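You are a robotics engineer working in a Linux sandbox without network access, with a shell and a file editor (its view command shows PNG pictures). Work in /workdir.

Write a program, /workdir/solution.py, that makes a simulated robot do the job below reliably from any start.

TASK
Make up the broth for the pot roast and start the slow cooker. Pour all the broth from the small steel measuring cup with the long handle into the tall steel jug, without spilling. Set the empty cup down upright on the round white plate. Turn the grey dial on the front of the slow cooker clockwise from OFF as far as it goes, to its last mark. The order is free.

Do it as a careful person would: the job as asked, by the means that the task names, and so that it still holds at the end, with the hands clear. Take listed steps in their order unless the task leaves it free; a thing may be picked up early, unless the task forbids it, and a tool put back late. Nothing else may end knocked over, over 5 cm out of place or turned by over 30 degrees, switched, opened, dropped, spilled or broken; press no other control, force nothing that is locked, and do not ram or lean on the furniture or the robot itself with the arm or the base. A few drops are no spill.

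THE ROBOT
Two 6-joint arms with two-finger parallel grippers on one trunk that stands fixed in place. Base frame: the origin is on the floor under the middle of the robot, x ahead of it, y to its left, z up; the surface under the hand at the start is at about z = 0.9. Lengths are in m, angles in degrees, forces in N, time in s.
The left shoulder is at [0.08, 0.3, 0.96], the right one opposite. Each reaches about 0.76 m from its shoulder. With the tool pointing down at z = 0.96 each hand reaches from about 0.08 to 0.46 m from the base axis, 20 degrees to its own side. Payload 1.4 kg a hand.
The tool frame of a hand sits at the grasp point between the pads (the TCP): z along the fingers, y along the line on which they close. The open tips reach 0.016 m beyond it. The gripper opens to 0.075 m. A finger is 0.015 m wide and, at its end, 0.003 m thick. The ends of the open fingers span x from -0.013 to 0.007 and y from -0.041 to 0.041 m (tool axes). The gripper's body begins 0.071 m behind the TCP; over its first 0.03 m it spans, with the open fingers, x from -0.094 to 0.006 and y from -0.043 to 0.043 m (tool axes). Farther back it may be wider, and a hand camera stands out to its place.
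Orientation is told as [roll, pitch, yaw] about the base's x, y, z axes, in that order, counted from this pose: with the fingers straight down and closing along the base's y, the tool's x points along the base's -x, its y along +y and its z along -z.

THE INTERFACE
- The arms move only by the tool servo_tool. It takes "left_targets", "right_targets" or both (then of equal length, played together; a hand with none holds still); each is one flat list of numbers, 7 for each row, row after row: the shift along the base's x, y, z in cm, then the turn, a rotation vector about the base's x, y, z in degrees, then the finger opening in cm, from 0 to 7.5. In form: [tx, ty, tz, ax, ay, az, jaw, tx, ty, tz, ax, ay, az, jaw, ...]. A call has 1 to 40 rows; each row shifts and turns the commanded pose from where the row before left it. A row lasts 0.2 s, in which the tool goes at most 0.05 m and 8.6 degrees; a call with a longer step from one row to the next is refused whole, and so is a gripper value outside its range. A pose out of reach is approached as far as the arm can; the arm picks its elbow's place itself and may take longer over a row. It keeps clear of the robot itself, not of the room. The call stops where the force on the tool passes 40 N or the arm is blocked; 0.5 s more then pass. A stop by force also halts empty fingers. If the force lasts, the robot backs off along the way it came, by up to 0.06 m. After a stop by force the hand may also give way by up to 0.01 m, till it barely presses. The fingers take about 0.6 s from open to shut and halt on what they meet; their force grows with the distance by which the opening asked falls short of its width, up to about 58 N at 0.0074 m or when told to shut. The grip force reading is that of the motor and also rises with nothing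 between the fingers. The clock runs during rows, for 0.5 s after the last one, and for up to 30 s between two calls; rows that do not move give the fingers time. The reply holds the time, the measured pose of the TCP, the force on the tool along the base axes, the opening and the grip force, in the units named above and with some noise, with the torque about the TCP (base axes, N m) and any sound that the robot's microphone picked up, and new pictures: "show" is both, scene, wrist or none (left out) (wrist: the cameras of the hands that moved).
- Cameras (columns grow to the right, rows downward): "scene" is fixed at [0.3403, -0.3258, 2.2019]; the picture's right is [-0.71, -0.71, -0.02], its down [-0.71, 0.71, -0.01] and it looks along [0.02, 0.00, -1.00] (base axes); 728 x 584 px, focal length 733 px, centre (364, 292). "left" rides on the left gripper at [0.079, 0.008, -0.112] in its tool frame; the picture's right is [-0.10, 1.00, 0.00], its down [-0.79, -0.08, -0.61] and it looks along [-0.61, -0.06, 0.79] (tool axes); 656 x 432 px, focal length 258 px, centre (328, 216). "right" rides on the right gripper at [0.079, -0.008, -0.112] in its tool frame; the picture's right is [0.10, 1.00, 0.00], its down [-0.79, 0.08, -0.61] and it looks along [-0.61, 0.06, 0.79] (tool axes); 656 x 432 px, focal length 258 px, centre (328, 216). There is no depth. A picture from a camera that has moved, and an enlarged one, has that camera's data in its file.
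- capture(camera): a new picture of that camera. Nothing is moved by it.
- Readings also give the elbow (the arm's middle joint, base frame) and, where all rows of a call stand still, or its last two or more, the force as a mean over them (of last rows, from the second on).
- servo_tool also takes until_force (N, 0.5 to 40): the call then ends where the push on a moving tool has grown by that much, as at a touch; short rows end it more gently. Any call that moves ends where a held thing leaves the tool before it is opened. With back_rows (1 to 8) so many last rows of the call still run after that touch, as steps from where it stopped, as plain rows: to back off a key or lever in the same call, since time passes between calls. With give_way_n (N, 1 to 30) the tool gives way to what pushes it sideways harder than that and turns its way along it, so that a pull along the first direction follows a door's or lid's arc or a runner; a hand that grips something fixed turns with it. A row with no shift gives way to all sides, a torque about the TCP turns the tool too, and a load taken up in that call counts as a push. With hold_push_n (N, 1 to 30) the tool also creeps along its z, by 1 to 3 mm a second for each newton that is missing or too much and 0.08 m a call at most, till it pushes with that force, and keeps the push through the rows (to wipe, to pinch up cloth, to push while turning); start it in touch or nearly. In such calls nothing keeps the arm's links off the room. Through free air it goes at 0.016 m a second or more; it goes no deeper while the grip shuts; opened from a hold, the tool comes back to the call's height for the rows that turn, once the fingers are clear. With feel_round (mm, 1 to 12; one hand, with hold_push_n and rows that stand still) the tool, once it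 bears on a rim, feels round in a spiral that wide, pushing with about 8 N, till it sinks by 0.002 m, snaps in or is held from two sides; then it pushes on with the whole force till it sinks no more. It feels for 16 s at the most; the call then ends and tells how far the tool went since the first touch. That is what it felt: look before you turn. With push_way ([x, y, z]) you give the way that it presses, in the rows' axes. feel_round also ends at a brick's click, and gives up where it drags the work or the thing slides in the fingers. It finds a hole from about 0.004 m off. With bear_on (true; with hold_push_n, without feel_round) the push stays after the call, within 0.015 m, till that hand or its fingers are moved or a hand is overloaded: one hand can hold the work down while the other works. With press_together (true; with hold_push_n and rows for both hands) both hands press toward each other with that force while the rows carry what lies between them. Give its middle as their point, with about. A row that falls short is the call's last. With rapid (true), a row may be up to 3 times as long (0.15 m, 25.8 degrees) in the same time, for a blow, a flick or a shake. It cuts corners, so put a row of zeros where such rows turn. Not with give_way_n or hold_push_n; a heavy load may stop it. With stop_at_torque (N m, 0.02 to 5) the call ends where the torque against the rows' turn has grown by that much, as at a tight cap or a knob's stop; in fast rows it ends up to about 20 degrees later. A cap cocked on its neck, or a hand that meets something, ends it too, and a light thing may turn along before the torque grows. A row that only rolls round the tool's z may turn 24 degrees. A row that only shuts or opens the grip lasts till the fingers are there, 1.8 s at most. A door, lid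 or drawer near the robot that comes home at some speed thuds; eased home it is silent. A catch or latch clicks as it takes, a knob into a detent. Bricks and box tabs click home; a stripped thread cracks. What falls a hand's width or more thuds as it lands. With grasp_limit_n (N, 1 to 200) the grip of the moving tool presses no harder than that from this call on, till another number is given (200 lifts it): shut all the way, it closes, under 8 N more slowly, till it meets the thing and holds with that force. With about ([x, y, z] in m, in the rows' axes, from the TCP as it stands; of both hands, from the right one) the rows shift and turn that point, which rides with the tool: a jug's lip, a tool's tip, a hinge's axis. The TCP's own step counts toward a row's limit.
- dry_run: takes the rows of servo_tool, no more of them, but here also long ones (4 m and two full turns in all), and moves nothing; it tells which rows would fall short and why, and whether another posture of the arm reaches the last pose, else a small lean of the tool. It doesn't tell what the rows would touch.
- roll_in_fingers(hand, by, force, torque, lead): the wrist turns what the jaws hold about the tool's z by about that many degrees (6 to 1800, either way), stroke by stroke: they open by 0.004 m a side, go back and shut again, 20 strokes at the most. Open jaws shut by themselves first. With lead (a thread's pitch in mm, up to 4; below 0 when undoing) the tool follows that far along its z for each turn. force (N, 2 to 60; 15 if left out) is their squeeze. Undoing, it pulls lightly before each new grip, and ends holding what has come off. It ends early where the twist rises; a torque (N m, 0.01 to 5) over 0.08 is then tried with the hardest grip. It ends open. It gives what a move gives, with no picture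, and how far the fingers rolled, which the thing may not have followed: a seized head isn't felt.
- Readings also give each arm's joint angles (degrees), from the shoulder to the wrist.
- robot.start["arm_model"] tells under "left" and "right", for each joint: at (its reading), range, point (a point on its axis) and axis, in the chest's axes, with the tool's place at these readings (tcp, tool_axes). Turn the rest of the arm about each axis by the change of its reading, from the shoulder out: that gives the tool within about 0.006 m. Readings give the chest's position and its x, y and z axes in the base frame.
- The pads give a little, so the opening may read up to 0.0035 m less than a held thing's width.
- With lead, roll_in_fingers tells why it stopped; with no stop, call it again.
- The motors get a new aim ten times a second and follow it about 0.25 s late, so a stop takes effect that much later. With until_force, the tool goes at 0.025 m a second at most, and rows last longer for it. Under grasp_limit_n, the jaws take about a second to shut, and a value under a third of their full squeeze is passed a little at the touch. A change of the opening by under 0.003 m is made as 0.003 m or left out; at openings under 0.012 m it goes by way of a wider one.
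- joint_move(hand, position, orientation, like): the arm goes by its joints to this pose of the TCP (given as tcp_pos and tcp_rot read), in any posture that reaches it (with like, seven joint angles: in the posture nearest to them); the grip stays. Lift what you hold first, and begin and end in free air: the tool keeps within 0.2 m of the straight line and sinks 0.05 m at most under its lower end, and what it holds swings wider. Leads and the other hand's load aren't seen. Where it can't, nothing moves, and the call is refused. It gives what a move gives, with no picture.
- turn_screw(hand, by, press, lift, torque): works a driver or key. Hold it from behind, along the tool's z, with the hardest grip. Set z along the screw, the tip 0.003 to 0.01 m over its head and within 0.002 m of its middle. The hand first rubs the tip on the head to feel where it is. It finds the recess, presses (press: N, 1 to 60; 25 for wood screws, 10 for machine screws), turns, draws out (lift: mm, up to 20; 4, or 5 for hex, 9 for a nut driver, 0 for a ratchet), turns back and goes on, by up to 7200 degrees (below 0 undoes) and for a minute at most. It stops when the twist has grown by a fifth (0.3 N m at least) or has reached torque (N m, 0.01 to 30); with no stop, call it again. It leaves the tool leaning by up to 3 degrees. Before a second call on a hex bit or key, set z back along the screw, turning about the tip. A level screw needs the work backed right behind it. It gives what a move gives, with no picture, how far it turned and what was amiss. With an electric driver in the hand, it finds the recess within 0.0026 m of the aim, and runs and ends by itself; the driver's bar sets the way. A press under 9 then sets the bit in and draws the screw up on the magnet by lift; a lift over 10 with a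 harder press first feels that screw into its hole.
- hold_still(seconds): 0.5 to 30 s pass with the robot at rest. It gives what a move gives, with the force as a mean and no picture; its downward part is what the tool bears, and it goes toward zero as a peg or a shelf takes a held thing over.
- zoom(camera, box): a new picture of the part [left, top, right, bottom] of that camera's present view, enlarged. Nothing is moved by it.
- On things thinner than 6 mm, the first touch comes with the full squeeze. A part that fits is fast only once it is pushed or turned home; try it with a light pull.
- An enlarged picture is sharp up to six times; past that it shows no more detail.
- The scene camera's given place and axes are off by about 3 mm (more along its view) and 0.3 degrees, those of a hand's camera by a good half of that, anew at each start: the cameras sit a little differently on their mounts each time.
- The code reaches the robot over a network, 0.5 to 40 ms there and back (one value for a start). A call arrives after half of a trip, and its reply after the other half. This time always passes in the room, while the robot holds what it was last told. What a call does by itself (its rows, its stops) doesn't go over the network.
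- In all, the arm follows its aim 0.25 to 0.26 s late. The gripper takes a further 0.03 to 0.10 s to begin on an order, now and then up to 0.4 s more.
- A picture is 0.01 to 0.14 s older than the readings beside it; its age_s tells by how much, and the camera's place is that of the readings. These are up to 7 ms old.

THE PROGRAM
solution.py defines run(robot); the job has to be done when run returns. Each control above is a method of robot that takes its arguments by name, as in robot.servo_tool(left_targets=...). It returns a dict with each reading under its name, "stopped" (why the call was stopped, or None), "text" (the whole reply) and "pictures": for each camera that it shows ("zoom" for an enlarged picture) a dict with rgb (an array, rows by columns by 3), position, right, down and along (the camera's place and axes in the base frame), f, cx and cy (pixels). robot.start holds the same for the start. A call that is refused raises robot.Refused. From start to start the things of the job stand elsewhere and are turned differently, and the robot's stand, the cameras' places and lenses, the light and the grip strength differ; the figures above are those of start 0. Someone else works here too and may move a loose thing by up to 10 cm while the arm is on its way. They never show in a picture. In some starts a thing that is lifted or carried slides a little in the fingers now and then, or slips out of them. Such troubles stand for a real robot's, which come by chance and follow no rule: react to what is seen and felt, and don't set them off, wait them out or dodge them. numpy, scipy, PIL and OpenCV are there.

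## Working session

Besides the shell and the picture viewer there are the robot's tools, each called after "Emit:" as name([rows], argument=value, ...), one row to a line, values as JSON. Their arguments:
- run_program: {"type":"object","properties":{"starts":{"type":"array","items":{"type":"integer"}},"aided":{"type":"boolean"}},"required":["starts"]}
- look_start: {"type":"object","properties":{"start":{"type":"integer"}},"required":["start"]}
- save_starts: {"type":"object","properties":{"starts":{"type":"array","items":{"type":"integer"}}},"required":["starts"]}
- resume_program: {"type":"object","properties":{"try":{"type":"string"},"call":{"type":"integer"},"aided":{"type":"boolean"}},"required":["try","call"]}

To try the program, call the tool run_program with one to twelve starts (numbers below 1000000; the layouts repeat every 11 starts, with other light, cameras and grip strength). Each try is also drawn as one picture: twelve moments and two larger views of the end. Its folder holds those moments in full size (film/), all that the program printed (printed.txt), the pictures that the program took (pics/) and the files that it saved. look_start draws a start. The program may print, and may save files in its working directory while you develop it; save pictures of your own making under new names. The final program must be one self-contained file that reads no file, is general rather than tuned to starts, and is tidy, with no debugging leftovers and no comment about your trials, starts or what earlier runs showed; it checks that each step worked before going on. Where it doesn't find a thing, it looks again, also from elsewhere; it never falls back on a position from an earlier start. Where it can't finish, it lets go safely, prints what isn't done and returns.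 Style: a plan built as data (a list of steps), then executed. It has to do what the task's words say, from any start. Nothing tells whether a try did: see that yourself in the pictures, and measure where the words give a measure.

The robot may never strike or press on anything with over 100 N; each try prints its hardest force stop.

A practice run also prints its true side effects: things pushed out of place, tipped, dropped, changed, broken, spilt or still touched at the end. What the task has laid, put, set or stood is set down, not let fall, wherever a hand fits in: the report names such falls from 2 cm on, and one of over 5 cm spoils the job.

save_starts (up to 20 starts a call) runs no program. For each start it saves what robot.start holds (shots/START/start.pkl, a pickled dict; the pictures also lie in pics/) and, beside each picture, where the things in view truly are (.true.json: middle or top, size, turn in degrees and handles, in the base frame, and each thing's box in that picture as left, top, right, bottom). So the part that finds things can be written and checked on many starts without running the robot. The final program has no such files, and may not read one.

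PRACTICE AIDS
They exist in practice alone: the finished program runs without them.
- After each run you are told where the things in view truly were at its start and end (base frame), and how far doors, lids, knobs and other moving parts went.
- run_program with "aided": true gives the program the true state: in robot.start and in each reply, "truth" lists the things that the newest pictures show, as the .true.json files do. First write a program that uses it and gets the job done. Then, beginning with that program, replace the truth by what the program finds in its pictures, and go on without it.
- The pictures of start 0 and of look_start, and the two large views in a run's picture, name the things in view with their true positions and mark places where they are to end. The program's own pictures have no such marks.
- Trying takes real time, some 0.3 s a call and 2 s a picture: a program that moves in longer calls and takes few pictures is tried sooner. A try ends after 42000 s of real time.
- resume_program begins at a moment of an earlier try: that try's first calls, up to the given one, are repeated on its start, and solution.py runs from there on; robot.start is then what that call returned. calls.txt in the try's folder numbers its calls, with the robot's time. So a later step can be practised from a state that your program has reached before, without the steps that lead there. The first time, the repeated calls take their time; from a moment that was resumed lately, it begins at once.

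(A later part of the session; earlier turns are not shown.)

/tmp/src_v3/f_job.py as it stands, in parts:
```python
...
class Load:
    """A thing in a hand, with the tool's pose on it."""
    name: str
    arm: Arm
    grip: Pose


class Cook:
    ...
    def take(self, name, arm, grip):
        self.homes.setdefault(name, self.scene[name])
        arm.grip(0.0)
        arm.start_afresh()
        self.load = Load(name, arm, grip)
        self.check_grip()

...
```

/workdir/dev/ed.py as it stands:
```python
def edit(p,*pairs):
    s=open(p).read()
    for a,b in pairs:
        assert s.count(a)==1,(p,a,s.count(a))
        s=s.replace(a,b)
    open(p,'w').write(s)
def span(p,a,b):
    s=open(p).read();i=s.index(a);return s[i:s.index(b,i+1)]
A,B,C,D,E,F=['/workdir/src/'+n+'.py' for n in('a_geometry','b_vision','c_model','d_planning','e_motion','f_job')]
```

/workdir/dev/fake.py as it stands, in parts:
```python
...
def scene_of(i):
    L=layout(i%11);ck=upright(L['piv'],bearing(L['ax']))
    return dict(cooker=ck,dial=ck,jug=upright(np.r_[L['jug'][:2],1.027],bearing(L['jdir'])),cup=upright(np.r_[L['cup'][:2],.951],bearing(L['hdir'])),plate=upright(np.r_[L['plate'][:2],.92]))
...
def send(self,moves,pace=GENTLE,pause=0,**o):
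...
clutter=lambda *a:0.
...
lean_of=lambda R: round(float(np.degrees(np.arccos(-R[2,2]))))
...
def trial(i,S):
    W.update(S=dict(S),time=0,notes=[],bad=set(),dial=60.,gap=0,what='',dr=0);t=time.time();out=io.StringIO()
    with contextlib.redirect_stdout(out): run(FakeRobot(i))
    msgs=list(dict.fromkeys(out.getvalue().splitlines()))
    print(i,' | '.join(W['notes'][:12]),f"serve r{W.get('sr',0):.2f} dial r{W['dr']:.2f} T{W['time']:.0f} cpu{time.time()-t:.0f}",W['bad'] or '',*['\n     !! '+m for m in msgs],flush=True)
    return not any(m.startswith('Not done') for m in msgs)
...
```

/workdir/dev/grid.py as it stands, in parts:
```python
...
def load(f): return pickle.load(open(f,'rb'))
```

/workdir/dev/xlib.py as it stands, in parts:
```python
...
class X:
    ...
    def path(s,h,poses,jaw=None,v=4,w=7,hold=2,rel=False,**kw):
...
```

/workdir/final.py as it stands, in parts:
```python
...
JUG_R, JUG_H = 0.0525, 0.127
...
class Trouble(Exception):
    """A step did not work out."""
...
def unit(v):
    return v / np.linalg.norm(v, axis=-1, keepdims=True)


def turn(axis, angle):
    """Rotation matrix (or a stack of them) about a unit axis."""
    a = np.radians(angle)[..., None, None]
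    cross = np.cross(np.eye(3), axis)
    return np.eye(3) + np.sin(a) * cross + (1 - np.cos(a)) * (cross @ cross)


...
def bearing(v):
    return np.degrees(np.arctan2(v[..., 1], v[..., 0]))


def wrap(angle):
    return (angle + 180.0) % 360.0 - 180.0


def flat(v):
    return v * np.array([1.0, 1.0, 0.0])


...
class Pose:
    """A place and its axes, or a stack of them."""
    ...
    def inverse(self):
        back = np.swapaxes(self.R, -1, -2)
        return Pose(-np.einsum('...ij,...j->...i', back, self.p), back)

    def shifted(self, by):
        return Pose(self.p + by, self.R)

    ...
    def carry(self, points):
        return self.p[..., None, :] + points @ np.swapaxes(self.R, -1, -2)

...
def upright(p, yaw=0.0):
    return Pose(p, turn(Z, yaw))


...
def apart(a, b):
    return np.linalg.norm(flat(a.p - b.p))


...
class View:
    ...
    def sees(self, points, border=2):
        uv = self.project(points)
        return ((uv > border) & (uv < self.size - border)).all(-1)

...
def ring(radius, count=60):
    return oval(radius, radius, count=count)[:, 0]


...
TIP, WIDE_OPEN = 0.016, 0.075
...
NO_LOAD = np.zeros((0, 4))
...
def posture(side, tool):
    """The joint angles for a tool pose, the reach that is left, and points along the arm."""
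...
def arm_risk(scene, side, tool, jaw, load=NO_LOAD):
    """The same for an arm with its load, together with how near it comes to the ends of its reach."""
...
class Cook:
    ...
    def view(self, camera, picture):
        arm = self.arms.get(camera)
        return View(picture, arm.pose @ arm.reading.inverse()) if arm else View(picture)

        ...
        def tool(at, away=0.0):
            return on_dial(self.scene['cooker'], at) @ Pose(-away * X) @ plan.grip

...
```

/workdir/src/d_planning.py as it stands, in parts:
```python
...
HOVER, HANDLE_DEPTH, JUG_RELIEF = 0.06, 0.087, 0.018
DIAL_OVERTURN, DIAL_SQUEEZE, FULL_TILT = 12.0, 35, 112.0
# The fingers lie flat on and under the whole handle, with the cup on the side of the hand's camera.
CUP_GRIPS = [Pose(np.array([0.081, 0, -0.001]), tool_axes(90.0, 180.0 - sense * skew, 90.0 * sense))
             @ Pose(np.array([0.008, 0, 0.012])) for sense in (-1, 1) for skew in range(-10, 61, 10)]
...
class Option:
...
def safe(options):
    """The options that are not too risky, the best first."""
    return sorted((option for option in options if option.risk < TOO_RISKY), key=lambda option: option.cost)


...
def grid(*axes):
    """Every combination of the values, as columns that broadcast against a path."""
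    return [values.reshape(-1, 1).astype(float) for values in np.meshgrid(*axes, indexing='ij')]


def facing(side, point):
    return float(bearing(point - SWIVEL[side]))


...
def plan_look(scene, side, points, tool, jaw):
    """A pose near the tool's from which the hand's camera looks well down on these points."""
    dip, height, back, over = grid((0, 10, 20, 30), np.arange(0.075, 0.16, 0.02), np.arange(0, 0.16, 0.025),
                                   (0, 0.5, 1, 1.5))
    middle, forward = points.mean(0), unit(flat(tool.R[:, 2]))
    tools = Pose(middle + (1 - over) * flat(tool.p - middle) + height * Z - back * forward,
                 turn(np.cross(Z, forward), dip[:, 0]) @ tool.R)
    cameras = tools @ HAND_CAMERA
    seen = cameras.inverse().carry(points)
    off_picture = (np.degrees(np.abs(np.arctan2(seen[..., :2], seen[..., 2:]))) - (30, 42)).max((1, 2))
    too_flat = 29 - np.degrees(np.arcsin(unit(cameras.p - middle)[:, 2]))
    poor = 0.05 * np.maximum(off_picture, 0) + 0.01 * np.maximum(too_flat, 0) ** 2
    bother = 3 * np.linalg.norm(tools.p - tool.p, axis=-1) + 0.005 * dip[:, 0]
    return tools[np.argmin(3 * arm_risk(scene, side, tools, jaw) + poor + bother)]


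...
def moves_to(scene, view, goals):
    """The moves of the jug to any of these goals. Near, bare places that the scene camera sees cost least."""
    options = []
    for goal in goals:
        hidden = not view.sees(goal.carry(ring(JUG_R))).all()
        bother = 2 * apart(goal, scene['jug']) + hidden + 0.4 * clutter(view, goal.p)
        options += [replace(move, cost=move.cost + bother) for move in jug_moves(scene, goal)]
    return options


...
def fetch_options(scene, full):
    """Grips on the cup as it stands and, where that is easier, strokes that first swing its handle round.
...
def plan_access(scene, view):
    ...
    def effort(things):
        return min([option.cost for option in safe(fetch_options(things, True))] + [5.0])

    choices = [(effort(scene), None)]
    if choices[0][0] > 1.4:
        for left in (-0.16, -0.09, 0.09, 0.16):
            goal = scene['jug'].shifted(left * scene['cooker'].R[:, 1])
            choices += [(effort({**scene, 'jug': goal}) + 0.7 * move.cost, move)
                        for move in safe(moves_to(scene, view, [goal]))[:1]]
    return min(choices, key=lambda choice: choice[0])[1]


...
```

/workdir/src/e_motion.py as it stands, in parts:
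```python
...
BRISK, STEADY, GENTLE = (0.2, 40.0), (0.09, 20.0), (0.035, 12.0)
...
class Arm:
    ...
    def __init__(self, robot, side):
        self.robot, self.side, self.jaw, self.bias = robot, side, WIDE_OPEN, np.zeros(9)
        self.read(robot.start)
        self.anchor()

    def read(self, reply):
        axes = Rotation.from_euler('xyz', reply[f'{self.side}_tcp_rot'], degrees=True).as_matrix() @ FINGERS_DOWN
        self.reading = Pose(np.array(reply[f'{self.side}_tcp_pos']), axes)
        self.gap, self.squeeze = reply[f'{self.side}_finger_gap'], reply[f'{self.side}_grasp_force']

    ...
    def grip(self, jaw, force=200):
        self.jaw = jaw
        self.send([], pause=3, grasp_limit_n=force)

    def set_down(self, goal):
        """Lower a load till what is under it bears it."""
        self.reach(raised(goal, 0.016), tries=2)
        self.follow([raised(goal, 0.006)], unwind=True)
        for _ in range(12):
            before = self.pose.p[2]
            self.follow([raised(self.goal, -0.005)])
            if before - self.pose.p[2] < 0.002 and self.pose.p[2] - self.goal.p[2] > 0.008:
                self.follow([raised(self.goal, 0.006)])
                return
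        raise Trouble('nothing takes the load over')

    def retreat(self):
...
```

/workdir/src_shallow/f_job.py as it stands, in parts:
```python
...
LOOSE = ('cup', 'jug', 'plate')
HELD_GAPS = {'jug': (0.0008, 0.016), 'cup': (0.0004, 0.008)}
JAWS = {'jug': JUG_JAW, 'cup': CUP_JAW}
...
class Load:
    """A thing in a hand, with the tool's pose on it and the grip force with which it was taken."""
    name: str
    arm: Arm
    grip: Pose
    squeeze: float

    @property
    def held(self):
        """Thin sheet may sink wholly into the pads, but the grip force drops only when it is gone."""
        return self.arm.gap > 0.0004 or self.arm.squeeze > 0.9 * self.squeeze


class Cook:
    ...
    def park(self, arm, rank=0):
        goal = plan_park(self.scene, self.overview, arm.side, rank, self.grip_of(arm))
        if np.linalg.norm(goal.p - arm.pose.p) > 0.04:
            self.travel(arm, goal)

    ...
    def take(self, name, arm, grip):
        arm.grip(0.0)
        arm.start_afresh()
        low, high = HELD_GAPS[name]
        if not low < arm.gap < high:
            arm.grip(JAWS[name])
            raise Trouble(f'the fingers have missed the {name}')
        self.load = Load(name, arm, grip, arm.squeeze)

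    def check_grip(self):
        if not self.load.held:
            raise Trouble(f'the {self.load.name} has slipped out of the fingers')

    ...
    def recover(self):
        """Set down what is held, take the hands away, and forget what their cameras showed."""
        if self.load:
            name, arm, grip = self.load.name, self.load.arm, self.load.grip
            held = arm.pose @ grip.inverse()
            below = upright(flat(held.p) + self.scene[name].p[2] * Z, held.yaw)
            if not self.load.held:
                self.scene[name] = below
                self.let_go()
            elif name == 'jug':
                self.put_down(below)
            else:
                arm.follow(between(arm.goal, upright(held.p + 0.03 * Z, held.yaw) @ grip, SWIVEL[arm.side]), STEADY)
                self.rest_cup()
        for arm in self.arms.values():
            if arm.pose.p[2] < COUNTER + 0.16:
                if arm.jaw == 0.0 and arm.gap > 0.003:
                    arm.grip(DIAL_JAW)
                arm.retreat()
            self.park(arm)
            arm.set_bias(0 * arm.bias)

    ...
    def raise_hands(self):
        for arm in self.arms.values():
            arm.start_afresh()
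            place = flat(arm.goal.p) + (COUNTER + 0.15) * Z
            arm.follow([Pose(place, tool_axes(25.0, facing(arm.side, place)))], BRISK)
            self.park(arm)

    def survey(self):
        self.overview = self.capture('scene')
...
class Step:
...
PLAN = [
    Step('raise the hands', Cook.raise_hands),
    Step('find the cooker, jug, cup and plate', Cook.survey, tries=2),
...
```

```bash
cd /workdir; for s in 155 153 136 109 154 150; do echo "== $s"; awk '/lift_cup/{p=1} /STEP make room/{p=0} p' runs/038_start$s/trace.txt | grep -o 'gap 0.00[0-9]* [0-9.]*' | awk '{printf "%s/%s ", $2*1000,$3} END{print ""}'; grep -o ' [lr] # .* gap 0.0 [0-9.]*' runs/038_start$s/trace.txt | awk '{printf "%s%s ", $1,$NF} END{print ""}' | cut -c1-100;  grep -E 'safest take|line_up' runs/038_start$s/trace.txt | cut -c8-120; done; sed -n '154,200p' runs/038_start109/trace.txt | grep -v ' pic ' | cut -c1-120 | tail -32
```

```text
== 155
2/52.7 2/53.2 2/53.2 2/53.0 2/52.8 2/53.6 2/52.9 2/53.2 2/52.7 2/52.9 1.6/53.0 1.6/53.3 1.6/52.9 1.6/52.4 1.6/52.6 1.6/53.1 1.6/53.1 1.6/52.7 1.6/53.1 1.6/52.8 

   safest take the cup: right risk 0.44 cost 1.12 lean 90 at [ 0.067  0.003 -0.001]
   line_up [-0.003  0.002  0.   ]
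   line_up [-0.004 -0.001  0.   ]
== 153
0.9/56.9 1.2/56.9 1.2/57.2 1.2/57.4 1.2/56.4 1.2/56.8 0.6/57.0 0.6/56.5 0.6/57.1 0.6/57.0 0.6/57.1 0.6/56.7 0.3/57.0 0.3/56.2 0.3/57.3 0.3/57.4 0.3/56.6 0.3/57.1 0.3/56.7 0.3/57.4 0.3/57.0 0.3/56.4 0.3/57.1 0.3/57.3 

   safest take the cup: right risk 0.80 cost 1.54 lean 90 at [ 0.068  0.006 -0.001]
   line_up [0.001 0.013 0.   ]
   line_up [ 0.007 -0.002  0.   ]
== 136
2/51.2 2/51.2 2/50.7 2.3/37.0 2/51.3 2/51.1 2/50.7 2/50.8 2/51.1 2/51.1 2/50.9 2/51.2 2/50.8 1.6/51.1 1.6/50.8 1.6/51.5 1.6/51.3 1.6/50.8 1.6/51.2 1.6/50.9 1.6/51.1 1.6/51.0 1.6/51.1 
l39.5 l38.8 l39.1 l39.3 l39.0 l39.3 l39.3 l39.2 l39.5 l39.4 l39.9 l39.5 l39.1 l38.7 
   safest take the cup: left risk 0.45 cost 2.22
   safest take the cup: right risk 0.43 cost 1.12 lean 90 at [ 0.067  0.003 -0.001]
   line_up [-0.    -0.002  0.   ]
   line_up [ 0.004 -0.004  0.   ]
== 109
0.5/57.1 0.5/57.0 0.5/57.4 0.5/57.2 0.5/57.0 0.5/56.9 
r56.5 r57.1 r56.9 r56.6 r57.4 r56.7 r57.1 r57.0 r56.6 r56.5 r56.3 r57.0 r56.0 r56.6 r56.4 r56.0 r55.
   safest take the cup: right risk 0.68 cost 1.43 lean 90 at [ 0.068  0.006 -0.001]
   line_up [-0.002  0.011  0.   ]
   line_up [-0.003 -0.004  0.   ]
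== 154
1.9/58.1 2.1/58.6 2.1/57.2 2.1/58.0 2.1/58.1 2.1/58.0 2.1/57.8 2.1/58.0 2.1/58.3 2.1/57.9 1.8/57.6 1.8/58.0 1.8/58.1 1.8/57.8 1.8/57.7 1.8/57.3 1.8/57.9 1.8/58.2 1.8/58.2 1.8/58.3 1.8/58.3 1.8/58.3 1.8/58.0 

   safest take the cup: right risk 0.53 cost 1.28 lean 90 at [ 0.068  0.006 -0.001]
   line_up [ 0.003 -0.003  0.   ]
   line_up [0.004 0.001 0.   ]
== 150
2.1/56.0 2.1/57.5 2.1/57.4 2.1/57.2 2.1/57.1 2.1/57.2 2.1/56.6 2.1/57.0 2.1/57.1 2.1/57.0 2.1/57.4 2.1/56.6 1.6/56.5 1.6/57.1 1.6/57.2 1.6/57.1 1.6/57.2 1.6/56.7 1.6/57.1 1.6/57.0 1.6/57.1 1.6/57.4 1.6/56.5 
l43.6 l44.3 l43.5 l43.4 l43.8 l43.8 l43.8 l44.5 l44.3 l43.6 l43.7 l44.3 l43.9 
   safest take the cup: left risk 0.15 cost 1.91
   safest take the cup: right risk 0.43 cost 1.10 lean 90 at [ 0.067 -0.003 -0.001]
   line_up [-0.     0.004  0.   ]
   line_up [-0.002 -0.003  0.   ]
 133.8 confirm cup 0.02
 133.8    cup [0.587 0.211 0.951] yaw -76 merit 0.56
 133.8 confirm jug 0.008
 133.8    jug [ 0.599 -0.402  1.027] yaw 112 merit 0.41
 133.8 confirm plate 0.02
 133.8    plate [0.582 0.209 0.92 ] yaw -1 merit 0.49
 133.8    sight merit 0.68 shift [-17.511  -2.442   4.694] turn [-1.2  0.8  1.7]
 133.8    learn [ 0.8 -0.3  1.2 -2.7  1.1  0.6] [-10.  -0.  -0.]
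 135.9     r # 84 3 [ 0.557 -0.444  1.078] err [1. 3. 1.] [0.3 0.1 0. ] gap 0.045 0.0 F [-1.7, 2.0, 1.6] [0.02, 0.06, -0
 136.6     r # 85 1 [ 0.557 -0.445  1.078] err [2. 1. 1.] [ 0.1 -0.3 -0.1] gap 0.045 0.0 F [3.1, -1.6, 1.7] [0.07, 0.04,
 139.1     r # 86 10 [ 0.586 -0.454  1.02 ] err [2. 1. 5.] [-0.1 -0.7 -0.1] gap 0.045 0.1 F [0.5, 0.4, 2.1] [0.09, 0.04,
 139.9     r # 87 1 [ 0.585 -0.455  1.015] err [ 1.  0. -0.] [-0.2 -0.2  0.1] gap 0.045 0.0 F [-7.6, 1.4, -1.9] [-0.01, 
 141.2     r # 88 3 [ 0.586 -0.453  1.012] err [ 2.  2. -3.] [ 0.4 -0.1  0.5] gap 0.0053 56.8 F [-2.8, 2.4, 0.0] [0.09, 
 145.5     r # 89 19 [ 0.572 -0.56   1.013] err [ -6.  11. -19.] [2.1 4.  0.6] gap 0.0047 56.9 F [-7.3, 7.7, -6.3] [-0.1
 145.5 put_down
 146.6     r # 90 3 [ 0.57  -0.56   1.014] err [-9. 11. -1.] [1.8 2.7 0.6] gap 0.0047 57.0 F [5.6, -2.4, 7.9] [0.34, 0.8
 147.7     r # 91 3 [ 0.57  -0.562  1.013] err [-9.  9. -2.] [1.8 2.4 0.4] gap 0.0047 56.8 F [1.2, 0.3, 9.5] [0.46, 1.06
 148.7     r # 92 2 [ 0.581 -0.572  1.015] err [ 3. -1.  0.] [ 0.1 -1.  -0.2] gap 0.005 57.0 F [0.4, 0.6, 7.2] [0.54, 0.
 148.7 let_go
 150.0     r # 93 3 [ 0.595 -0.587  1.027] err [ 16. -16.  13.] [-3.4 -5.4 -0.8] gap 0.045 0.0 F [-2.3, 1.9, 1.2] [0.12,
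 153.5     r # 94 15 [ 0.533 -0.574  1.073] err [  5. -10. -17.] [-0.4  1.  -0.8] gap 0.045 0.0 F [7.8, -5.3, 4.1] [0.0,
 154.6     r # 95 3 [ 0.514 -0.567  1.113] err [  1.  -9. -24.] [ 0.   1.8 -0.8] gap 0.045 0.0 F [-2.1, 2.3, -3.8] [-0.0
 154.6 park
 154.6 travel
 157.4     r # 96 11 [ 0.178 -0.492  1.12 ] err [ 8. -2.  0.] [-0.3  0.1  0.7] gap 0.045 0.2 F [-0.3, -2.2, 4.0] [-0.09,
 157.4 locate jug
 157.4    jug None
 157.4 park 0
 157.4 park 0
 157.4    jug None
 157.4 park 1
 157.4 travel
```

View /workdir/runs/038_start109/film.png

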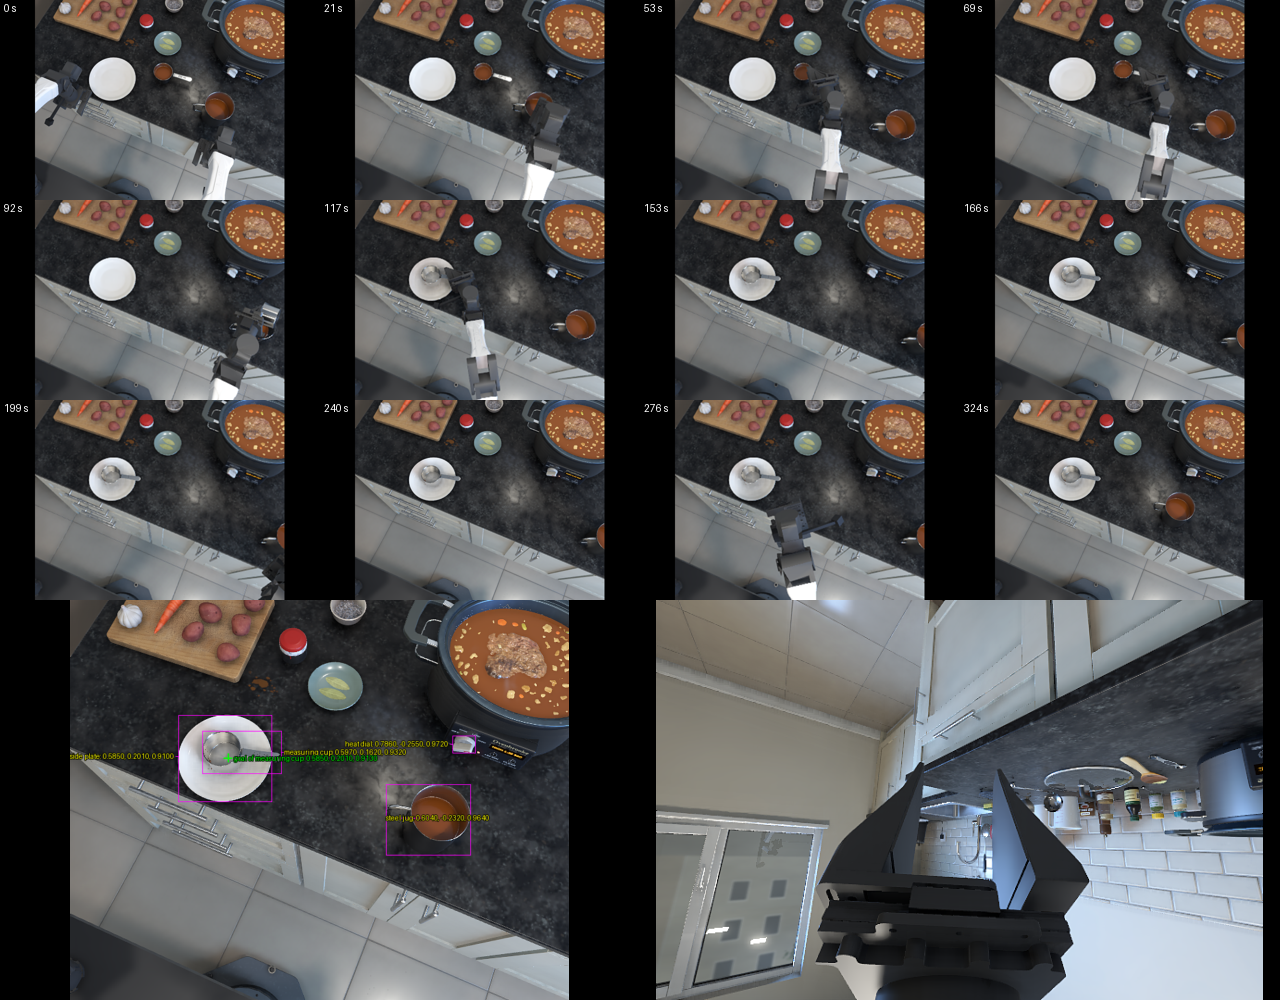

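```bash
cd /workdir; for s in 132 133 134 135 136 137 138 139 140 141 142; do echo -n "$s L$((s%11)): "; awk '/lift_cup/{p=1} /STEP make room/{p=0} p' runs/034_start$s/trace.txt | grep -o 'gap 0.0[0-9]* [0-9.]*' | awk '$2<0.01{printf "%s/%s ", $2*1000,$3} END{print ""}' | cut -c1-100; done; python3 - <<'EOF'
import glob
for f in sorted(glob.glob('/workdir/src/*.py')): exec(open(f).read())
for g in CUP_GRIPS[:8]: print(g.p.round(3), round(float(abs(wrap(bearing(g.R[:,2])-180)))))
EOF
awk '/lift_cup/{p=1} /STEP set the/{p=0} p' runs/038_start109/trace.txt | grep -E ' r # |pic' | sed 's/ F \[[^]]*\] \[[^]]*\]//; s/  */ /g; s/ jug (.*//' | cut -c1-150 | tail -22
```

```text
132 L0: 2.2/58.3 2.2/58.0 2.2/57.9 2.2/57.8 2.2/57.7 2.2/57.9 2.2/57.4 2.2/58.1 2.2/58.4 2.2/58.7 2.2/57.9 2
133 L1: 2.2/52.7 2.2/52.5 2.2/52.9 2.2/52.9 2.2/53.5 2.2/53.5 2.2/52.8 2.2/52.5 2.2/52.6 2.2/53.2 2.2/53.4 2
134 L2: 2.3/52.2 2.3/52.1 2.3/51.4 2.3/52.2 2.3/51.6 2.3/51.8 2/52.5 2/52.1 2/51.9 2/51.5 2/52.4 2/52.5 2/52
135 L3: 2.2/54.1 2.2/54.1 2.2/53.8 2.2/53.9 2/53.9 2/54.0 2/54.3 2/53.7 2/53.5 2/54.6 2/54.0 2/54.0 1.8/54.4
136 L4: 2.3/51.0 2.3/50.7 2.3/50.9 2.3/51.1 2.3/51.1 2.3/50.8 2.3/51.3 2.3/51.0 2.3/50.7 2.3/50.8 2.3/51.3 2
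137 L5: 2.2/54.3 2.2/53.9 2.2/54.0 2.2/53.7 2.2/54.2 2.2/53.7 2.2/53.6 2.2/54.1 2.2/54.1 2.2/53.8 2.2/54.4 2
138 L6: 1.9/52.3 1.9/52.9 1.9/53.1 1.9/53.1 1.9/52.9 1.9/52.8 1.9/52.9 1.9/53.1 1.9/52.5 1.9/52.8 1.9/53.2 1
139 L7: 2.3/56.7 2.3/57.4 2.3/57.4 2.3/57.6 2.3/56.9 2.3/56.6 2.3/56.5 2.3/57.1 2.3/57.3 2.3/56.9 2.1/57.2 2
140 L8: 2/56.8 2/56.8 2/56.9 2/56.7 2/57.2 2/56.8 2/56.4 2/56.8 2/57.2 2/57.0 2/56.9 2/57.4 2/56.8 1.6/57.0 
141 L9: 2.1/55.2 2/54.6 2/55.5 2/55.2 2/55.5 2/54.9 2/54.8 2/55.3 2/55.0 2/55.1 1.7/55.1 1.7/55.0 1.7/54.9 1
142 L10: 2.2/56.6 2.2/57.5 2.2/57.2 2.2/57.2 2.2/56.6 2.2/56.7 2.2/57.0 2.2/57.0 2.2/57.2 2.2/56.8 2.2/57.1 1
[ 0.071  0.01  -0.001] 10
[ 0.069  0.008 -0.001] 0
[ 0.068  0.006 -0.001] 10
[ 0.067  0.003 -0.001] 20
[ 0.067  0.001 -0.001] 30
[ 0.067 -0.002 -0.001] 40
[ 0.067 -0.004 -0.001] 50
[ 0.068 -0.006 -0.001] 60
 56.4 r # 39 9 [ 0.628 -0.103 0.969] err [ 2. 0. -1.] [ 0.3 0.5 -0.5] gap 0.036 0.3 
 57.3 r # 40 2 [ 0.628 -0.103 0.959] err [ 2. 1. -1.] [ 0.3 0.6 -0.5] gap 0.036 0.1 
 58.2 r # 41 2 [ 0.629 -0.103 0.949] err [ 2. 1. -1.] [ 0.3 0.6 -0.5] gap 0.036 0.0 
 58.2 pic p19_sz # 42 cup ([0.691, -0.033, 0.926], -85.0, 0)
 61.8 r # 43 13 [ 0.694 -0.054 0.95 ] err [-2. -2. 0.] [ 0.1 -0.1 0. ] gap 0.036 0.1 
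 62.5 r # 44 1 [ 0.698 -0.053 0.95 ] err [ 1. -1. -0.] [0. 0. 0.] gap 0.036 0.0 
 64.0 r # 45 3 [ 0.7 -0.052 0.96 ] err [ 3. -0. 10.] [ 1. -1.3 -0.1] gap 0.0005 57.1 
 64.7 r # 46 1 [ 0.699 -0.052 0.96 ] err [ 3. -0. -2.] [ 0.6 -0.4 -0.2] gap 0.0005 57.0 
 66.0 r # 47 4 [ 0.698 -0.052 0.961] err [ 1. -1. -24.] [-2.2 3.1 -0.2] gap 0.0005 57.4 
 67.3 r # 48 4 [ 0.696 -0.052 0.966] err [ -0. -1. -19.] [-0.9 2. -0.3] gap 0.0005 57.2 
 68.5 r # 49 3 [ 0.697 -0.051 0.973] err [ 0. 1. -12.] [-0.1 1.3 0.2] gap 0.0005 57.0 
 69.4 r # 50 2 [ 0.697 -0.051 0.987] err [1. 1. 2.] [ 0.2 -0.1 0.2] gap 0.0005 56.9 
 78.0 r # 51 40 [ 0.572 -0.485 1.156] err [25. 23. 59.] [-0.8 -0.9 3.8] gap 0.0 56.5 
 79.8 r # 52 6 [ 0.547 -0.505 1.124] err [ 0. 3. 27.] [-1.6 -2.1 0.7] gap 0.0 57.1 
 80.5 r # 53 1 [ 0.547 -0.505 1.124] err [ 0. 3. 27.] [-1.6 -2. 0.7] gap 0.0 56.9 
 81.8 r # 54 4 [ 0.547 -0.507 1.097] err [-0. 1. -0.] [-0.1 -0.1 0.2] gap 0.0 56.6 
 81.8 pic p20_sz # 55 cup ([0.559, -0.478, 1.072], -133.0, 1)
 82.8 r # 56 2 [ 0.547 -0.517 1.089] err [-2. 2. -8.] [ 0.4 0.6 -0.3] gap 0.0 57.4 
 83.8 r # 57 2 [ 0.55 -0.518 1.099] err [1. 1. 2.] [ 0. -0.2 0.1] gap 0.0 56.7 
 91.5 r # 58 36 [ 0.582 -0.356 1.16 ] err [ 2. -2. 14.] [0.9 2.2 2.9] gap 0.0 57.1 
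 95.4 r # 59 17 [ 0.551 -0.52 1.115] err [ 2. -1. 18.] [-0.8 -2.1 0. ] gap 0.0 57.0 
 95.4 pic p21_sz # 60 cup ([0.564, -0.492, 1.09], -133.0, 2)
```

```bash
cd /workdir; python3 - <<'EOF'
exec(open('/workdir/dev/ed.py').read())
edit(D, ("2 * apart(goal, scene['jug']) + hidden + 0.4", "2 * apart(goal, scene['jug']) + 3 * hidden + 0.4"))
edit(E, ("""        self.robot, self.side, self.jaw, self.bias = robot, side, WIDE_OPEN, np.zeros(9)
""", """        self.robot, self.side, self.jaw, self.bias = robot, side, WIDE_OPEN, np.zeros(9)
        self.empty_squeeze = np.inf
"""),
("""        self.send([], pause=3, grasp_limit_n=force)

""", """        self.send([], pause=3, grasp_limit_n=force)

    def try_fingers(self):
        \"\"\"Learn the grip force that is read with nothing between the fingers.\"\"\"
        self.grip(0.0)
        self.empty_squeeze = self.squeeze
        self.grip(WIDE_OPEN)

    @property
    def holds(self):
        \"\"\"Thin sheet may sink wholly into the pads, but it still adds to the grip force.\"\"\"
        return self.gap > 0.0004 or self.squeeze > 1.15 * self.empty_squeeze

"""))
edit(F, ("HELD_GAPS = {'jug': (0.0008, 0.016), 'cup': (0.0004, 0.008)}", "WIDEST_GAPS = {'jug': 0.016, 'cup': 0.008}"),
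('''    """A thing in a hand, with the tool's pose on it and the grip force with which it was taken."""
    name: str
    arm: Arm
    grip: Pose
    squeeze: float

    @property
    def held(self):
        """Thin sheet may sink wholly into the pads, but the grip force drops only when it is gone."""
        return self.arm.gap > 0.0004 or self.arm.squeeze > 0.9 * self.squeeze
''', '''    """A thing in a hand, with the tool's pose on it."""
    name: str
    arm: Arm
    grip: Pose
'''),
("""        low, high = HELD_GAPS[name]
        if not low < arm.gap < high:
""", """        if not arm.holds or arm.gap > WIDEST_GAPS[name]:
"""),
("Load(name, arm, grip, arm.squeeze)", "Load(name, arm, grip)"),
("""        if not self.load.held:
            raise Trouble(f'the {self.load.name} has slipped""", """        if not self.load.arm.holds:
            raise Trouble(f'the {self.load.name} has slipped"""),
("""            held = arm.pose @ grip.inverse()
            below""", """            arm.grip(0.0)
            held = arm.pose @ grip.inverse()
            below"""),
("""            if not self.load.held:
                self.scene[name] = below""", """            if not arm.holds:
                self.scene[name] = below"""),
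("""facing(arm.side, place)))], BRISK)
            self.park(arm)
""", """facing(arm.side, place)))], BRISK)
            self.park(arm)
            arm.try_fingers()
"""),
("Step('raise the hands', Cook.raise_hands)", "Step('raise the hands and try their grip', Cook.raise_hands)"))
EOF
grep -n "held\b" src/f_job.py; python3 dev/fake.py 10 21 32 43 54 65 76 87 98 0 11 22 3 14 25 2>&1 | cut -c1-230; cat dev/pert.py
```

```text
102:        """How far the held cup truly is from this pose; None if the jug or plate under it has been moved."""
238:        """Set down what is held, take the hands away, and forget what their cameras showed."""
242:            held = arm.pose @ grip.inverse()
243:            below = upright(flat(held.p) + self.scene[name].p[2] * Z, held.yaw)
250:                arm.follow(between(arm.goal, upright(held.p + 0.03 * Z, held.yaw) @ grip, SWIVEL[arm.side]), STEADY)
10 jug>[-0.18 -0.16]r r0.20 | cup:r r0.64 c1.38 phi50 | pour:r r0.00 | jug>[-0.2   0.24]r r0.57 | jug>[-0.2   0.24]r r0.57 | jug>[-0.2   0.24]r r0.57 | jug>[-0.2   0.24]r r0.57 | jug>[-0.2   0.24]r r0.57 | jug>[-0.2   0.24]r r0.57
     !! Trying to make room in front of the dial: the right arm has no free way. 
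     !! Not done: make room in front of the dial. 
     !! Trying to turn the dial to its last mark: there is no safe way to reach the dial. 
     !! Not done: turn the dial to its last mark.
21 jug>[-0.18 -0.16]r r0.20 | cup:r r0.64 c1.38 phi50 | pour:r r0.00 | jug>[-0.2  -0.27]r r0.27 | jug>[-0.18  0.  ]r r0.26 serve r0.74 dial r0.57 T180 cpu10 
32 jug>[-0.18 -0.16]r r0.20 | cup:r r0.64 c1.38 phi50 | pour:r r0.00 | jug>[-0.2  -0.27]r r0.27 | jug>[-0.18  0.  ]r r0.26 serve r0.74 dial r0.57 T180 cpu10 
43 jug>[-0.18 -0.16]r r0.20 | cup:r r0.64 c1.38 phi50 | pour:r r0.00 | jug>[-0.2  -0.27]r r0.27 | jug>[-0.18  0.  ]r r0.26 serve r0.74 dial r0.57 T180 cpu10 
54 jug>[-0.18 -0.16]r r0.20 | cup:r r0.64 c1.38 phi50 | pour:r r0.00 | jug>[-0.2   0.24]r r0.57 | jug>[-0.2   0.24]r r0.57 | jug>[-0.2   0.24]r r0.57 | jug>[-0.2   0.24]r r0.57 | jug>[-0.2   0.24]r r0.57 | jug>[-0.2   0.24]r r0.57
     !! Trying to make room in front of the dial: the right arm has no free way. 
     !! Not done: make room in front of the dial. 
     !! Trying to turn the dial to its last mark: there is no safe way to reach the dial. 
     !! Not done: turn the dial to its last mark.
65 jug>[-0.18 -0.16]r r0.20 | cup:r r0.64 c1.38 phi50 | pour:r r0.00 | jug>[-0.2  -0.27]r r0.27 | jug>[-0.18  0.  ]r r0.26 serve r0.74 dial r0.57 T180 cpu10 
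76 jug>[-0.18 -0.16]r r0.20 | cup:r r0.64 c1.38 phi50 | pour:r r0.00 | jug>[-0.2   0.24]r r0.57 | jug>[-0.2   0.24]r r0.57 | jug>[-0.2   0.24]r r0.57 | jug>[-0.2   0.24]r r0.57 | jug>[-0.2   0.24]r r0.57 | jug>[-0.2   0.24]r r0.57
     !! Trying to make room in front of the dial: the right arm has no free way. 
     !! Not done: make room in front of the dial. 
     !! Trying to turn the dial to its last mark: there is no safe way to reach the dial. 
     !! Not done: turn the dial to its last mark.
87 swing:r r1.49 -85>-165 | cup:r r0.45 c1.12 phi20 | pour:r r0.00 | jug>[-0.2   0.24]r r0.33 | jug>[-0.18  0.  ]r r0.33 serve r0.67 dial r0.57 T184 cpu11 
98 jug>[-0.18 -0.16]r r0.20 | cup:r r0.64 c1.38 phi50 | pour:r r0.00 | jug>[-0.2  -0.27]r r0.27 | jug>[-0.18  0.  ]r r0.26 serve r0.74 dial r0.57 T180 cpu9 
0 jug>[-0.13 -0.15]r r0.30 | cup:r r0.50 c1.25 phi60 | pour:r r0.00 | jug>[-0.2   0.24]r r0.21 | jug>[-0.13  0.01]r r0.26 serve r0.75 dial r0.36 T166 cpu12 {'let_go:q4'}
11 jug>[-0.13 -0.15]r r0.30 | cup:r r0.50 c1.25 phi60 | pour:r r0.00 | jug>[-0.16 -0.24]r r0.20 | jug>[-0.13  0.01]r r0.29 serve r0.75 dial r0.36 T162 cpu13 {'let_go:q4'}
22 jug>[-0.13 -0.15]r r0.30 | cup:r r0.50 c1.25 phi60 | pour:r r0.00 | jug>[-0.2   0.24]r r0.21 | jug>[-0.13  0.01]r r0.26 serve r0.75 dial r0.36 T166 cpu12 {'let_go:q4'}
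3 jug>[-0.22 -0.05]r r0.19 | cup:r r0.44 c1.32 phi40 | pour:r r0.00 | jug>[-0.2  -0.27]r r0.21 | jug>[-0.22  0.04]r r0.22 serve r0.74 dial r0.72 T183 cpu12 
14 jug>[-0.22 -0.05]r r0.19 | cup:r r0.44 c1.32 phi40 | pour:r r0.00 | jug>[-0.2  -0.27]r r0.21 | jug>[-0.22  0.04]r r0.22 serve r0.74 dial r0.72 T183 cpu11 
25 jug>[-0.22 -0.05]r r0.19 | cup:r r0.44 c1.32 phi40 | pour:r r0.00 | jug>[-0.2  -0.27]r r0.21 | jug>[-0.22  0.04]r r0.22 serve r0.74 dial r0.72 T183 cpu11 
"""offline: layouts with noise (mode n) or one thing moved by up to 10 cm (mode m)"""
import sys
mode,first,last=sys.argv[1],int(sys.argv[2]),int(sys.argv[3]);step=int(sys.argv[4]) if len(sys.argv)>4 else 1
__name__='x';exec(open('/workdir/dev/fake.py').read())
def free(S,n):
    p=S['cooker'].inverse().carry(S[n].p[None])[0]
    R={'cup':.04,'jug':.055,'plate':.1}
    if p[0]<-.286+R[n]*.9 or p[0]>-.03-R[n]: return False
    if p[1]>.15 and p[0]>-.035-R[n]: return False
    def pts(k):
        if k=='plate': return S[k].carry(np.r_[ring(.1),ring(.05)])
        b={'cup':CUP_BALLS,'jug':JUG_BALLS}[k];return S[k].carry(b[:,:3])
    a=pts(n)
    if S['cooker'].inverse().carry(a)[:,0].max()>-.03: return False
    for k in R:
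        if k!=n and np.linalg.norm((a[:,None]-pts(k)[None])[...,:2],axis=-1).min()<.02: return False
    return True
def make(i):
    g=np.random.default_rng(i);S=scene_of(i);txt=''
    if mode=='m':
        n=('cup','jug','cup','plate')[(i//11)%4];h=S[n]
        while True:
            d=g.uniform(.04,.1)*heading(g.uniform(0,360));S[n]=upright(h.p+d,h.yaw+g.uniform(-20,20))
            if free(S,n): break
        txt=f'{n}{d[:2].round(2)}'
    for n in('cup','jug','plate','cooker'):
        S[n]=upright(S[n].p+flat(g.normal(0,.005 if n=='cooker' else .002,3)),S[n].yaw+g.normal(0,1))
    S['dial']=S['cooker'];return S,txt
ok=0;N=0
for i in range(first,last,step):
    S,txt=make(i);print(f'L{i%11}',txt,end=' ');ok+=trial(i,S);N+=1
print('OK',ok,'of',N)
```

```bash
cd /workdir; cat > /tmp/opt.py <<'EOF'
import sys,traceback; sys.argv=sys.argv[:1]
exec(open('/workdir/dev/fake.py').read().split("if __name__")[0])
_pr=plan_route
def plan_route(scene,side,start,goal,jaw,load=NO_LOAD):
    try: return _pr(scene,side,start,goal,jaw,load)
    except Trouble:
        print([f.name for f in traceback.extract_stack()][-5:], start.p, goal.p, lean_of(goal.R), bearing(goal.R[:,2]).round(), 'risk', arm_risk(scene,side,goal,jaw), posture(side,goal)[0].round(), posture(side,goal)[1], file=sys.stderr); raise SystemExit
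_mt=moves_to
def moves_to(scene,view,goals):
    o=_mt(scene,view,goals)
    for x in safe(o)[:8]:
        g=x.path[-1]; print('   ',x.side,scene['cooker'].inverse().carry(g.p[None])[0,:2].round(2),round(float(x.risk),2),round(float(x.cost),2),'seen',view.sees(g.carry(ring(JUG_R))).mean().round(2),file=sys.stderr)
    print(file=sys.stderr)
    return o
try: trial(10,scene_of(10))
except SystemExit: pass
trial(87,scene_of(87))
EOF
python3 /tmp/opt.py
```

```text
87 swing:r r1.49 -85>-165 | cup:r r0.45 c1.12 phi20 | pour:r r0.00 | jug>[-0.2   0.24]r r0.33 | jug>[-0.18  0.  ]r r0.33 serve r0.67 dial r0.57 T184 cpu11     right [-0.18 -0.16] 0.2 0.53 seen 1.0

    right [-0.18 -0.09] 0.2 0.38 seen 1.0

    right [-0.18  0.09] 0.35 0.61 seen 1.0

    right [-0.18  0.16] 0.71 1.1 seen 1.0

    right [-0.2   0.24] 0.57 1.92 seen 1.0
    right [-0.2   0.27] 0.78 2.03 seen 1.0
    right [-0.17  0.24] 0.61 2.06 seen 1.0
    right [-0.17  0.27] 0.78 2.1 seen 1.0
    right [-0.2  0.3] 1.01 2.35 seen 1.0
    right [-0.13  0.24] 0.79 2.36 seen 1.0
    right [-0.2   0.33] 1.05 2.47 seen 1.0
    right [-0.17  0.3 ] 1.28 2.68 seen 1.0

['move_jug', 'come_near', 'g', 'travel', 'plan_route'] [ 0.17  -0.491  1.12 ] [ 0.571 -0.375  1.102] 60 49.0 risk 3.3125679655961724 [-21.  51.  14.  85.  55. -54.] -0.004569378234232757
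    right [-0.18 -0.16] 0.2 3.53 seen 0.27

    right [-0.18 -0.09] 0.2 3.38 seen 0.73

    right [-0.18  0.09] 0.35 0.61 seen 1.0

    right [-0.18  0.16] 0.71 1.1 seen 1.0

    right [-0.2   0.24] 0.33 1.26 seen 1.0
    right [-0.2   0.27] 0.38 1.41 seen 1.0
    right [-0.17  0.24] 0.43 1.52 seen 1.0
    right [-0.17  0.27] 0.49 1.67 seen 1.0
    right [-0.2  0.3] 0.61 1.74 seen 1.0
    right [-0.17  0.3 ] 0.71 1.97 seen 1.0
    right [-0.13  0.24] 0.77 2.06 seen 1.0
    right [-0.2   0.33] 1.09 2.12 seen 1.0
```

```bash
cd /workdir; python3 - <<'EOF'
exec(open('/workdir/dev/ed.py').read())
edit(D, ("""        hidden = not view.sees(goal.carry(ring(JUG_R))).all()
        bother = 2 * apart(goal, scene['jug']) + 3 * hidden + 0.4 * clutter(view, goal.p)
""", """        hidden = 1 - view.sees(goal.carry(ring(JUG_R))).mean()
        bother = 2 * apart(goal, scene['jug']) + 0.4 * (hidden > 0) + 3 * hidden + 0.4 * clutter(view, goal.p)
"""),
("""    dip, height, back, over = grid((0, 10, 20, 30), np.arange(0.075, 0.16, 0.02), np.arange(0, 0.16, 0.025),
                                   (0, 0.5, 1, 1.5))
    middle, forward = points.mean(0), unit(flat(tool.R[:, 2]))
    tools = Pose(middle + (1 - over) * flat(tool.p - middle) + height * Z - back * forward,
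                 turn(np.cross(Z, forward), dip[:, 0]) @ tool.R)
""", """    swing, dip, height, back, over = grid((0, -20, 20), (0, 10, 20, 30), np.arange(0.075, 0.16, 0.02),
                                          np.arange(0, 0.16, 0.025), (0, 0.5, 1, 1.5))
    middle, forward = points.mean(0), unit(flat(tool.R[:, 2]))
    tools = upright(middle, swing[:, 0]) @ Pose((1 - over) * flat(tool.p - middle) + height * Z - back * forward,
                                                turn(np.cross(Z, forward), dip[:, 0]) @ tool.R)
"""),
("""axis=-1) + 0.005 * dip[:, 0]
    return tools[np.argmin(3 * arm_risk(scene, side, tools, jaw) + poor + bother)]
""", """axis=-1) + 0.005 * dip[:, 0] + 0.025 * np.abs(swing[:, 0])
    risks = arm_risk(scene, side, tools, jaw)
    return tools[np.argmin(3 * risks + 100 * (risks > 1) + poor + bother)]
"""),
("""        return min([option.cost for option in safe(fetch_options(things, True))] + [5.0])

    choices = [(effort(scene), None)]
    if choices[0][0] > 1.4:
        for left in (-0.16, -0.09, 0.09, 0.16):
            goal = scene['jug'].shifted(left * scene['cooker'].R[:, 1])
            choices += [(effort({**scene, 'jug': goal}) + 0.7 * move.cost, move)
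                        for move in safe(moves_to(scene, view, [goal]))[:1]]
    return min(choices, key=lambda choice: choice[0])[1]
""", """        return min([way.cost + 2 * max(way.risk - 0.9, 0) for way in safe(fetch_options(things, True))] + [6.0])

    least, best = effort(scene), None
    for left, inward in itertools.product((-0.16, -0.1, 0.1, 0.16), (0, 0.05)):
        if least > EASY_FETCH:
            goal = scene['jug'].shifted(scene['cooker'].R @ (inward, left, 0))
            for move in safe(moves_to(scene, view, [goal]))[:1]:
                total = effort({**scene, 'jug': goal}) + 0.7 * move.cost
                least, best = (total, move) if total < least else (least, best)
    return best
"""),
("DIAL_OVERTURN, DIAL_SQUEEZE, FULL_TILT = 12.0, 35, 112.0\n", "DIAL_OVERTURN, DIAL_SQUEEZE, FULL_TILT = 12.0, 35, 112.0\nEASY_FETCH = 1.55\n"))
EOF
(python3 dev/fake.py 10 21 54 76 87 98 43 0 11 22 > /tmp/a.txt 2>&1 &  LOOK=1 python3 dev/fake.py 1 2 3 4 5 6 7 8 9 10 > /tmp/b.txt 2>&1; wait); cut -c1-260 /tmp/a.txt; cut -c1-480 /tmp/b.txt
```

```text
10 jug>[-0.18 -0.16]r r0.20 | cup:r r0.64 c1.38 phi50 | pour:r r0.00 | jug>[-0.2   0.24]r r0.57 | jug>[-0.18  0.  ]r r0.39 serve r0.74 dial r0.57 T188 cpu10 
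21 jug>[-0.18 -0.16]r r0.20 | cup:r r0.64 c1.38 phi50 | pour:r r0.00 | jug>[-0.2  -0.27]r r0.27 | jug>[-0.18  0.  ]r r0.26 serve r0.74 dial r0.57 T180 cpu10 
54 jug>[-0.18 -0.16]r r0.20 | cup:r r0.64 c1.38 phi50 | pour:r r0.00 | jug>[-0.2   0.24]r r0.57 | jug>[-0.18  0.  ]r r0.39 serve r0.74 dial r0.57 T188 cpu10 
76 jug>[-0.18 -0.16]r r0.20 | cup:r r0.64 c1.38 phi50 | pour:r r0.00 | jug>[-0.2   0.24]r r0.57 | jug>[-0.18  0.  ]r r0.39 serve r0.74 dial r0.57 T188 cpu10 
87 jug>[-0.13 -0.1 ]r r0.31HIDDEN | cup:r r0.65 c1.40 phi60 | pour:r r0.00 | jug>[-0.2   0.24]r r0.49 | jug>[-0.18  0.  ]r r0.32 serve r0.75 dial r0.57 T186 cpu11 
98 jug>[-0.18 -0.16]r r0.20 | cup:r r0.64 c1.38 phi50 | pour:r r0.00 | jug>[-0.2  -0.27]r r0.27 | jug>[-0.18  0.  ]r r0.26 serve r0.74 dial r0.57 T180 cpu10 
43 jug>[-0.18 -0.16]r r0.20 | cup:r r0.64 c1.38 phi50 | pour:r r0.00 | jug>[-0.2  -0.27]r r0.27 | jug>[-0.18  0.  ]r r0.26 serve r0.74 dial r0.57 T180 cpu10 
0 jug>[-0.13 -0.15]r r0.30 | cup:r r0.50 c1.25 phi60 | pour:r r0.00 | jug>[-0.2   0.24]r r0.21 | jug>[-0.13  0.01]r r0.26 serve r0.75 dial r0.36 T166 cpu14 {'let_go:q4'}
11 jug>[-0.13 -0.15]r r0.30 | cup:r r0.50 c1.25 phi60 | pour:r r0.00 | jug>[-0.16 -0.24]r r0.20 | jug>[-0.13  0.01]r r0.29 serve r0.75 dial r0.36 T162 cpu14 {'let_go:q4'}
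22 jug>[-0.13 -0.15]r r0.30 | cup:r r0.50 c1.25 phi60 | pour:r r0.00 | jug>[-0.2   0.24]r r0.21 | jug>[-0.13  0.01]r r0.26 serve r0.75 dial r0.36 T166 cpu14 {'let_go:q4'}
1 cup:r r0.45 c1.12 phi20 | look el29 d0.18 off[29. 36.] dip0 h0.07 r0.01 | pour:r r0.01 | jug>[-0.2   0.27]r r0.19 | look el29 d0.22 off[29. 30.] dip0 h0.07 r0.00 | jug>[-0.23  0.14]r r0.29 | look el33 d0.22 off[27. 29.] dip0 h0.07 r0.01 serve r0.67 dial r0.36 T137 cpu5 
2 cup:r r0.43 c1.10 phi20 | look el29 d0.18 off[29. 36.] dip0 h0.07 r0.00 | pour:r r0.00 | jug>[-0.17 -0.24]r r0.19 | look el29 d0.22 off[29. 30.] dip0 h0.07 r0.00 | jug>[-0.14  0.03]r r0.19 | look el29 d0.22 off[29. 30.] dip0 h0.07 r0.00 serve r0.67 dial r0.36 T151 cpu5 
3 jug>[-0.22 -0.06]r r0.19 | look el29 d0.22 off[29. 30.] dip0 h0.07 r0.03 | cup:r r0.44 c1.31 phi40 | look el29 d0.18 off[29. 31.] dip0 h0.07 r0.01 | pour:r r0.00 | jug>[-0.2  -0.27]r r0.21 | look el26 d0.21 off[30. 24.] dip0 h0.07 r0.00 | jug>[-0.22  0.04]r r0.22 | look el26 d0.21 off[31. 31.] dip0 h0.07 r0.02 serve r0.74 dial r0.72 T183 cpu14 
4 look el28 d0.24 off[20. 22.] dip0 h0.07 r0.02 | swing:l r0.38 86>166 | cup:r r0.43 c1.12 phi20 | look el29 d0.18 off[29. 36.] dip0 h0.07 r0.00 | pour:r r0.00 | jug>[-0.2   0.27]r r0.44 | look el24 d0.29 off[31. 23.] dip0 h0.11 r0.03 | jug>[-0.12  0.12]r r0.66 | look el26 d0.29 off[29. 23.] dip10 h0.11 r0.04 serve r0.68 dial r0.57 T181 cpu14 
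5 look el29 d0.20 off[28. 32.] dip10 h0.07 r0.01 | swing:r r0.31 5>78 | look el48 d0.21 off[28. 18.] dip0 h0.07 r0.01 | swing:l r0.12 78>158 | cup:r r0.43 c1.11 phi20 | look el29 d0.18 off[29. 36.] dip0 h0.07 r0.00 | pour:r r0.00 | jug>[-0.2   0.24]r r0.35 | look el25 d0.23 off[33. 22.] dip0 h0.09 r0.01 | jug>[-0.15  0.06]r r0.32 | look el25 d0.23 off[33. 22.] dip0 h0.09 r0.02 serve r0.68 dial r0.57 T209 cpu25 
6 cup:r r0.43 c1.11 phi20 | look el29 d0.18 off[29. 36.] dip0 h0.07 r0.02 | pour:r r0.00 | jug>[-0.17  0.27]l r0.31 | look el24 d0.29 off[31. 23.] dip0 h0.11 r0.01 | jug>[-0.2   0.09]r r0.24 | look el25 d0.26 off[27. 25.] dip0 h0.09 r0.05 serve r0.67 dial r0.36 T153 cpu5 
7 look el35 d0.20 off[28. 35.] dip0 h0.07 r0.00 | swing:l r0.14 -3>-53 | cup:r r0.43 c1.20 phi60 | look el28 d0.18 off[28. 31.] dip0 h0.07 r0.00 | pour:r r0.00 | jug>[-0.13 -0.21]r r0.32 | look el24 d0.29 off[31. 23.] dip0 h0.11 r0.01 | jug>[-0.12 -0.04]r r0.34 | look el24 d0.29 off[31. 18.] dip0 h0.11 r0.01 serve r0.75 dial r0.72 T183 cpu27 
8 cup:l r0.42 c1.18 phi50 | look el29 d0.18 off[28. 30.] dip0 h0.07 r0.00 | pour:l r0.00 | jug>[-0.2  -0.24]r r0.21 | look el26 d0.21 off[30. 24.] dip0 h0.07 r0.01 | jug>[-0.21  0.07]r r0.21 | look el26 d0.21 off[30. 24.] dip0 h0.07 r0.01 serve r0.75 dial r0.72 T151 cpu5 
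9 cup:r r0.43 c1.10 phi20 | look el29 d0.18 off[29. 36.] dip0 h0.07 r0.01 | pour:r r0.00 | jug>[-0.2   0.24]r r0.25 | look el26 d0.21 off[31. 31.] dip0 h0.07 r0.02 | jug>[-0.17 -0.  ]r r0.20 | look el25 d0.26 off[27. 25.] dip0 h0.09 r0.01 serve r0.67 dial r0.54 T155 cpu5 
10 jug>[-0.18 -0.16]r r0.20 | look el26 d0.21 off[30. 24.] dip0 h0.07 r0.01 | cup:r r0.64 c1.38 phi50 | look el29 d0.18 off[28. 30.] dip0 h0.07 r0.00 | pour:r r0.00 | jug>[-0.2   0.24]r r0.57 | look el24 d0.21 off[31. 31.] dip22 h0.07 r0.06 | jug>[-0.18  0.  ]r r0.39 | look el24 d0.24 off[33. 29.] dip0 h0.09 r0.02 serve r0.74 dial r0.57 T188 cpu10 
```

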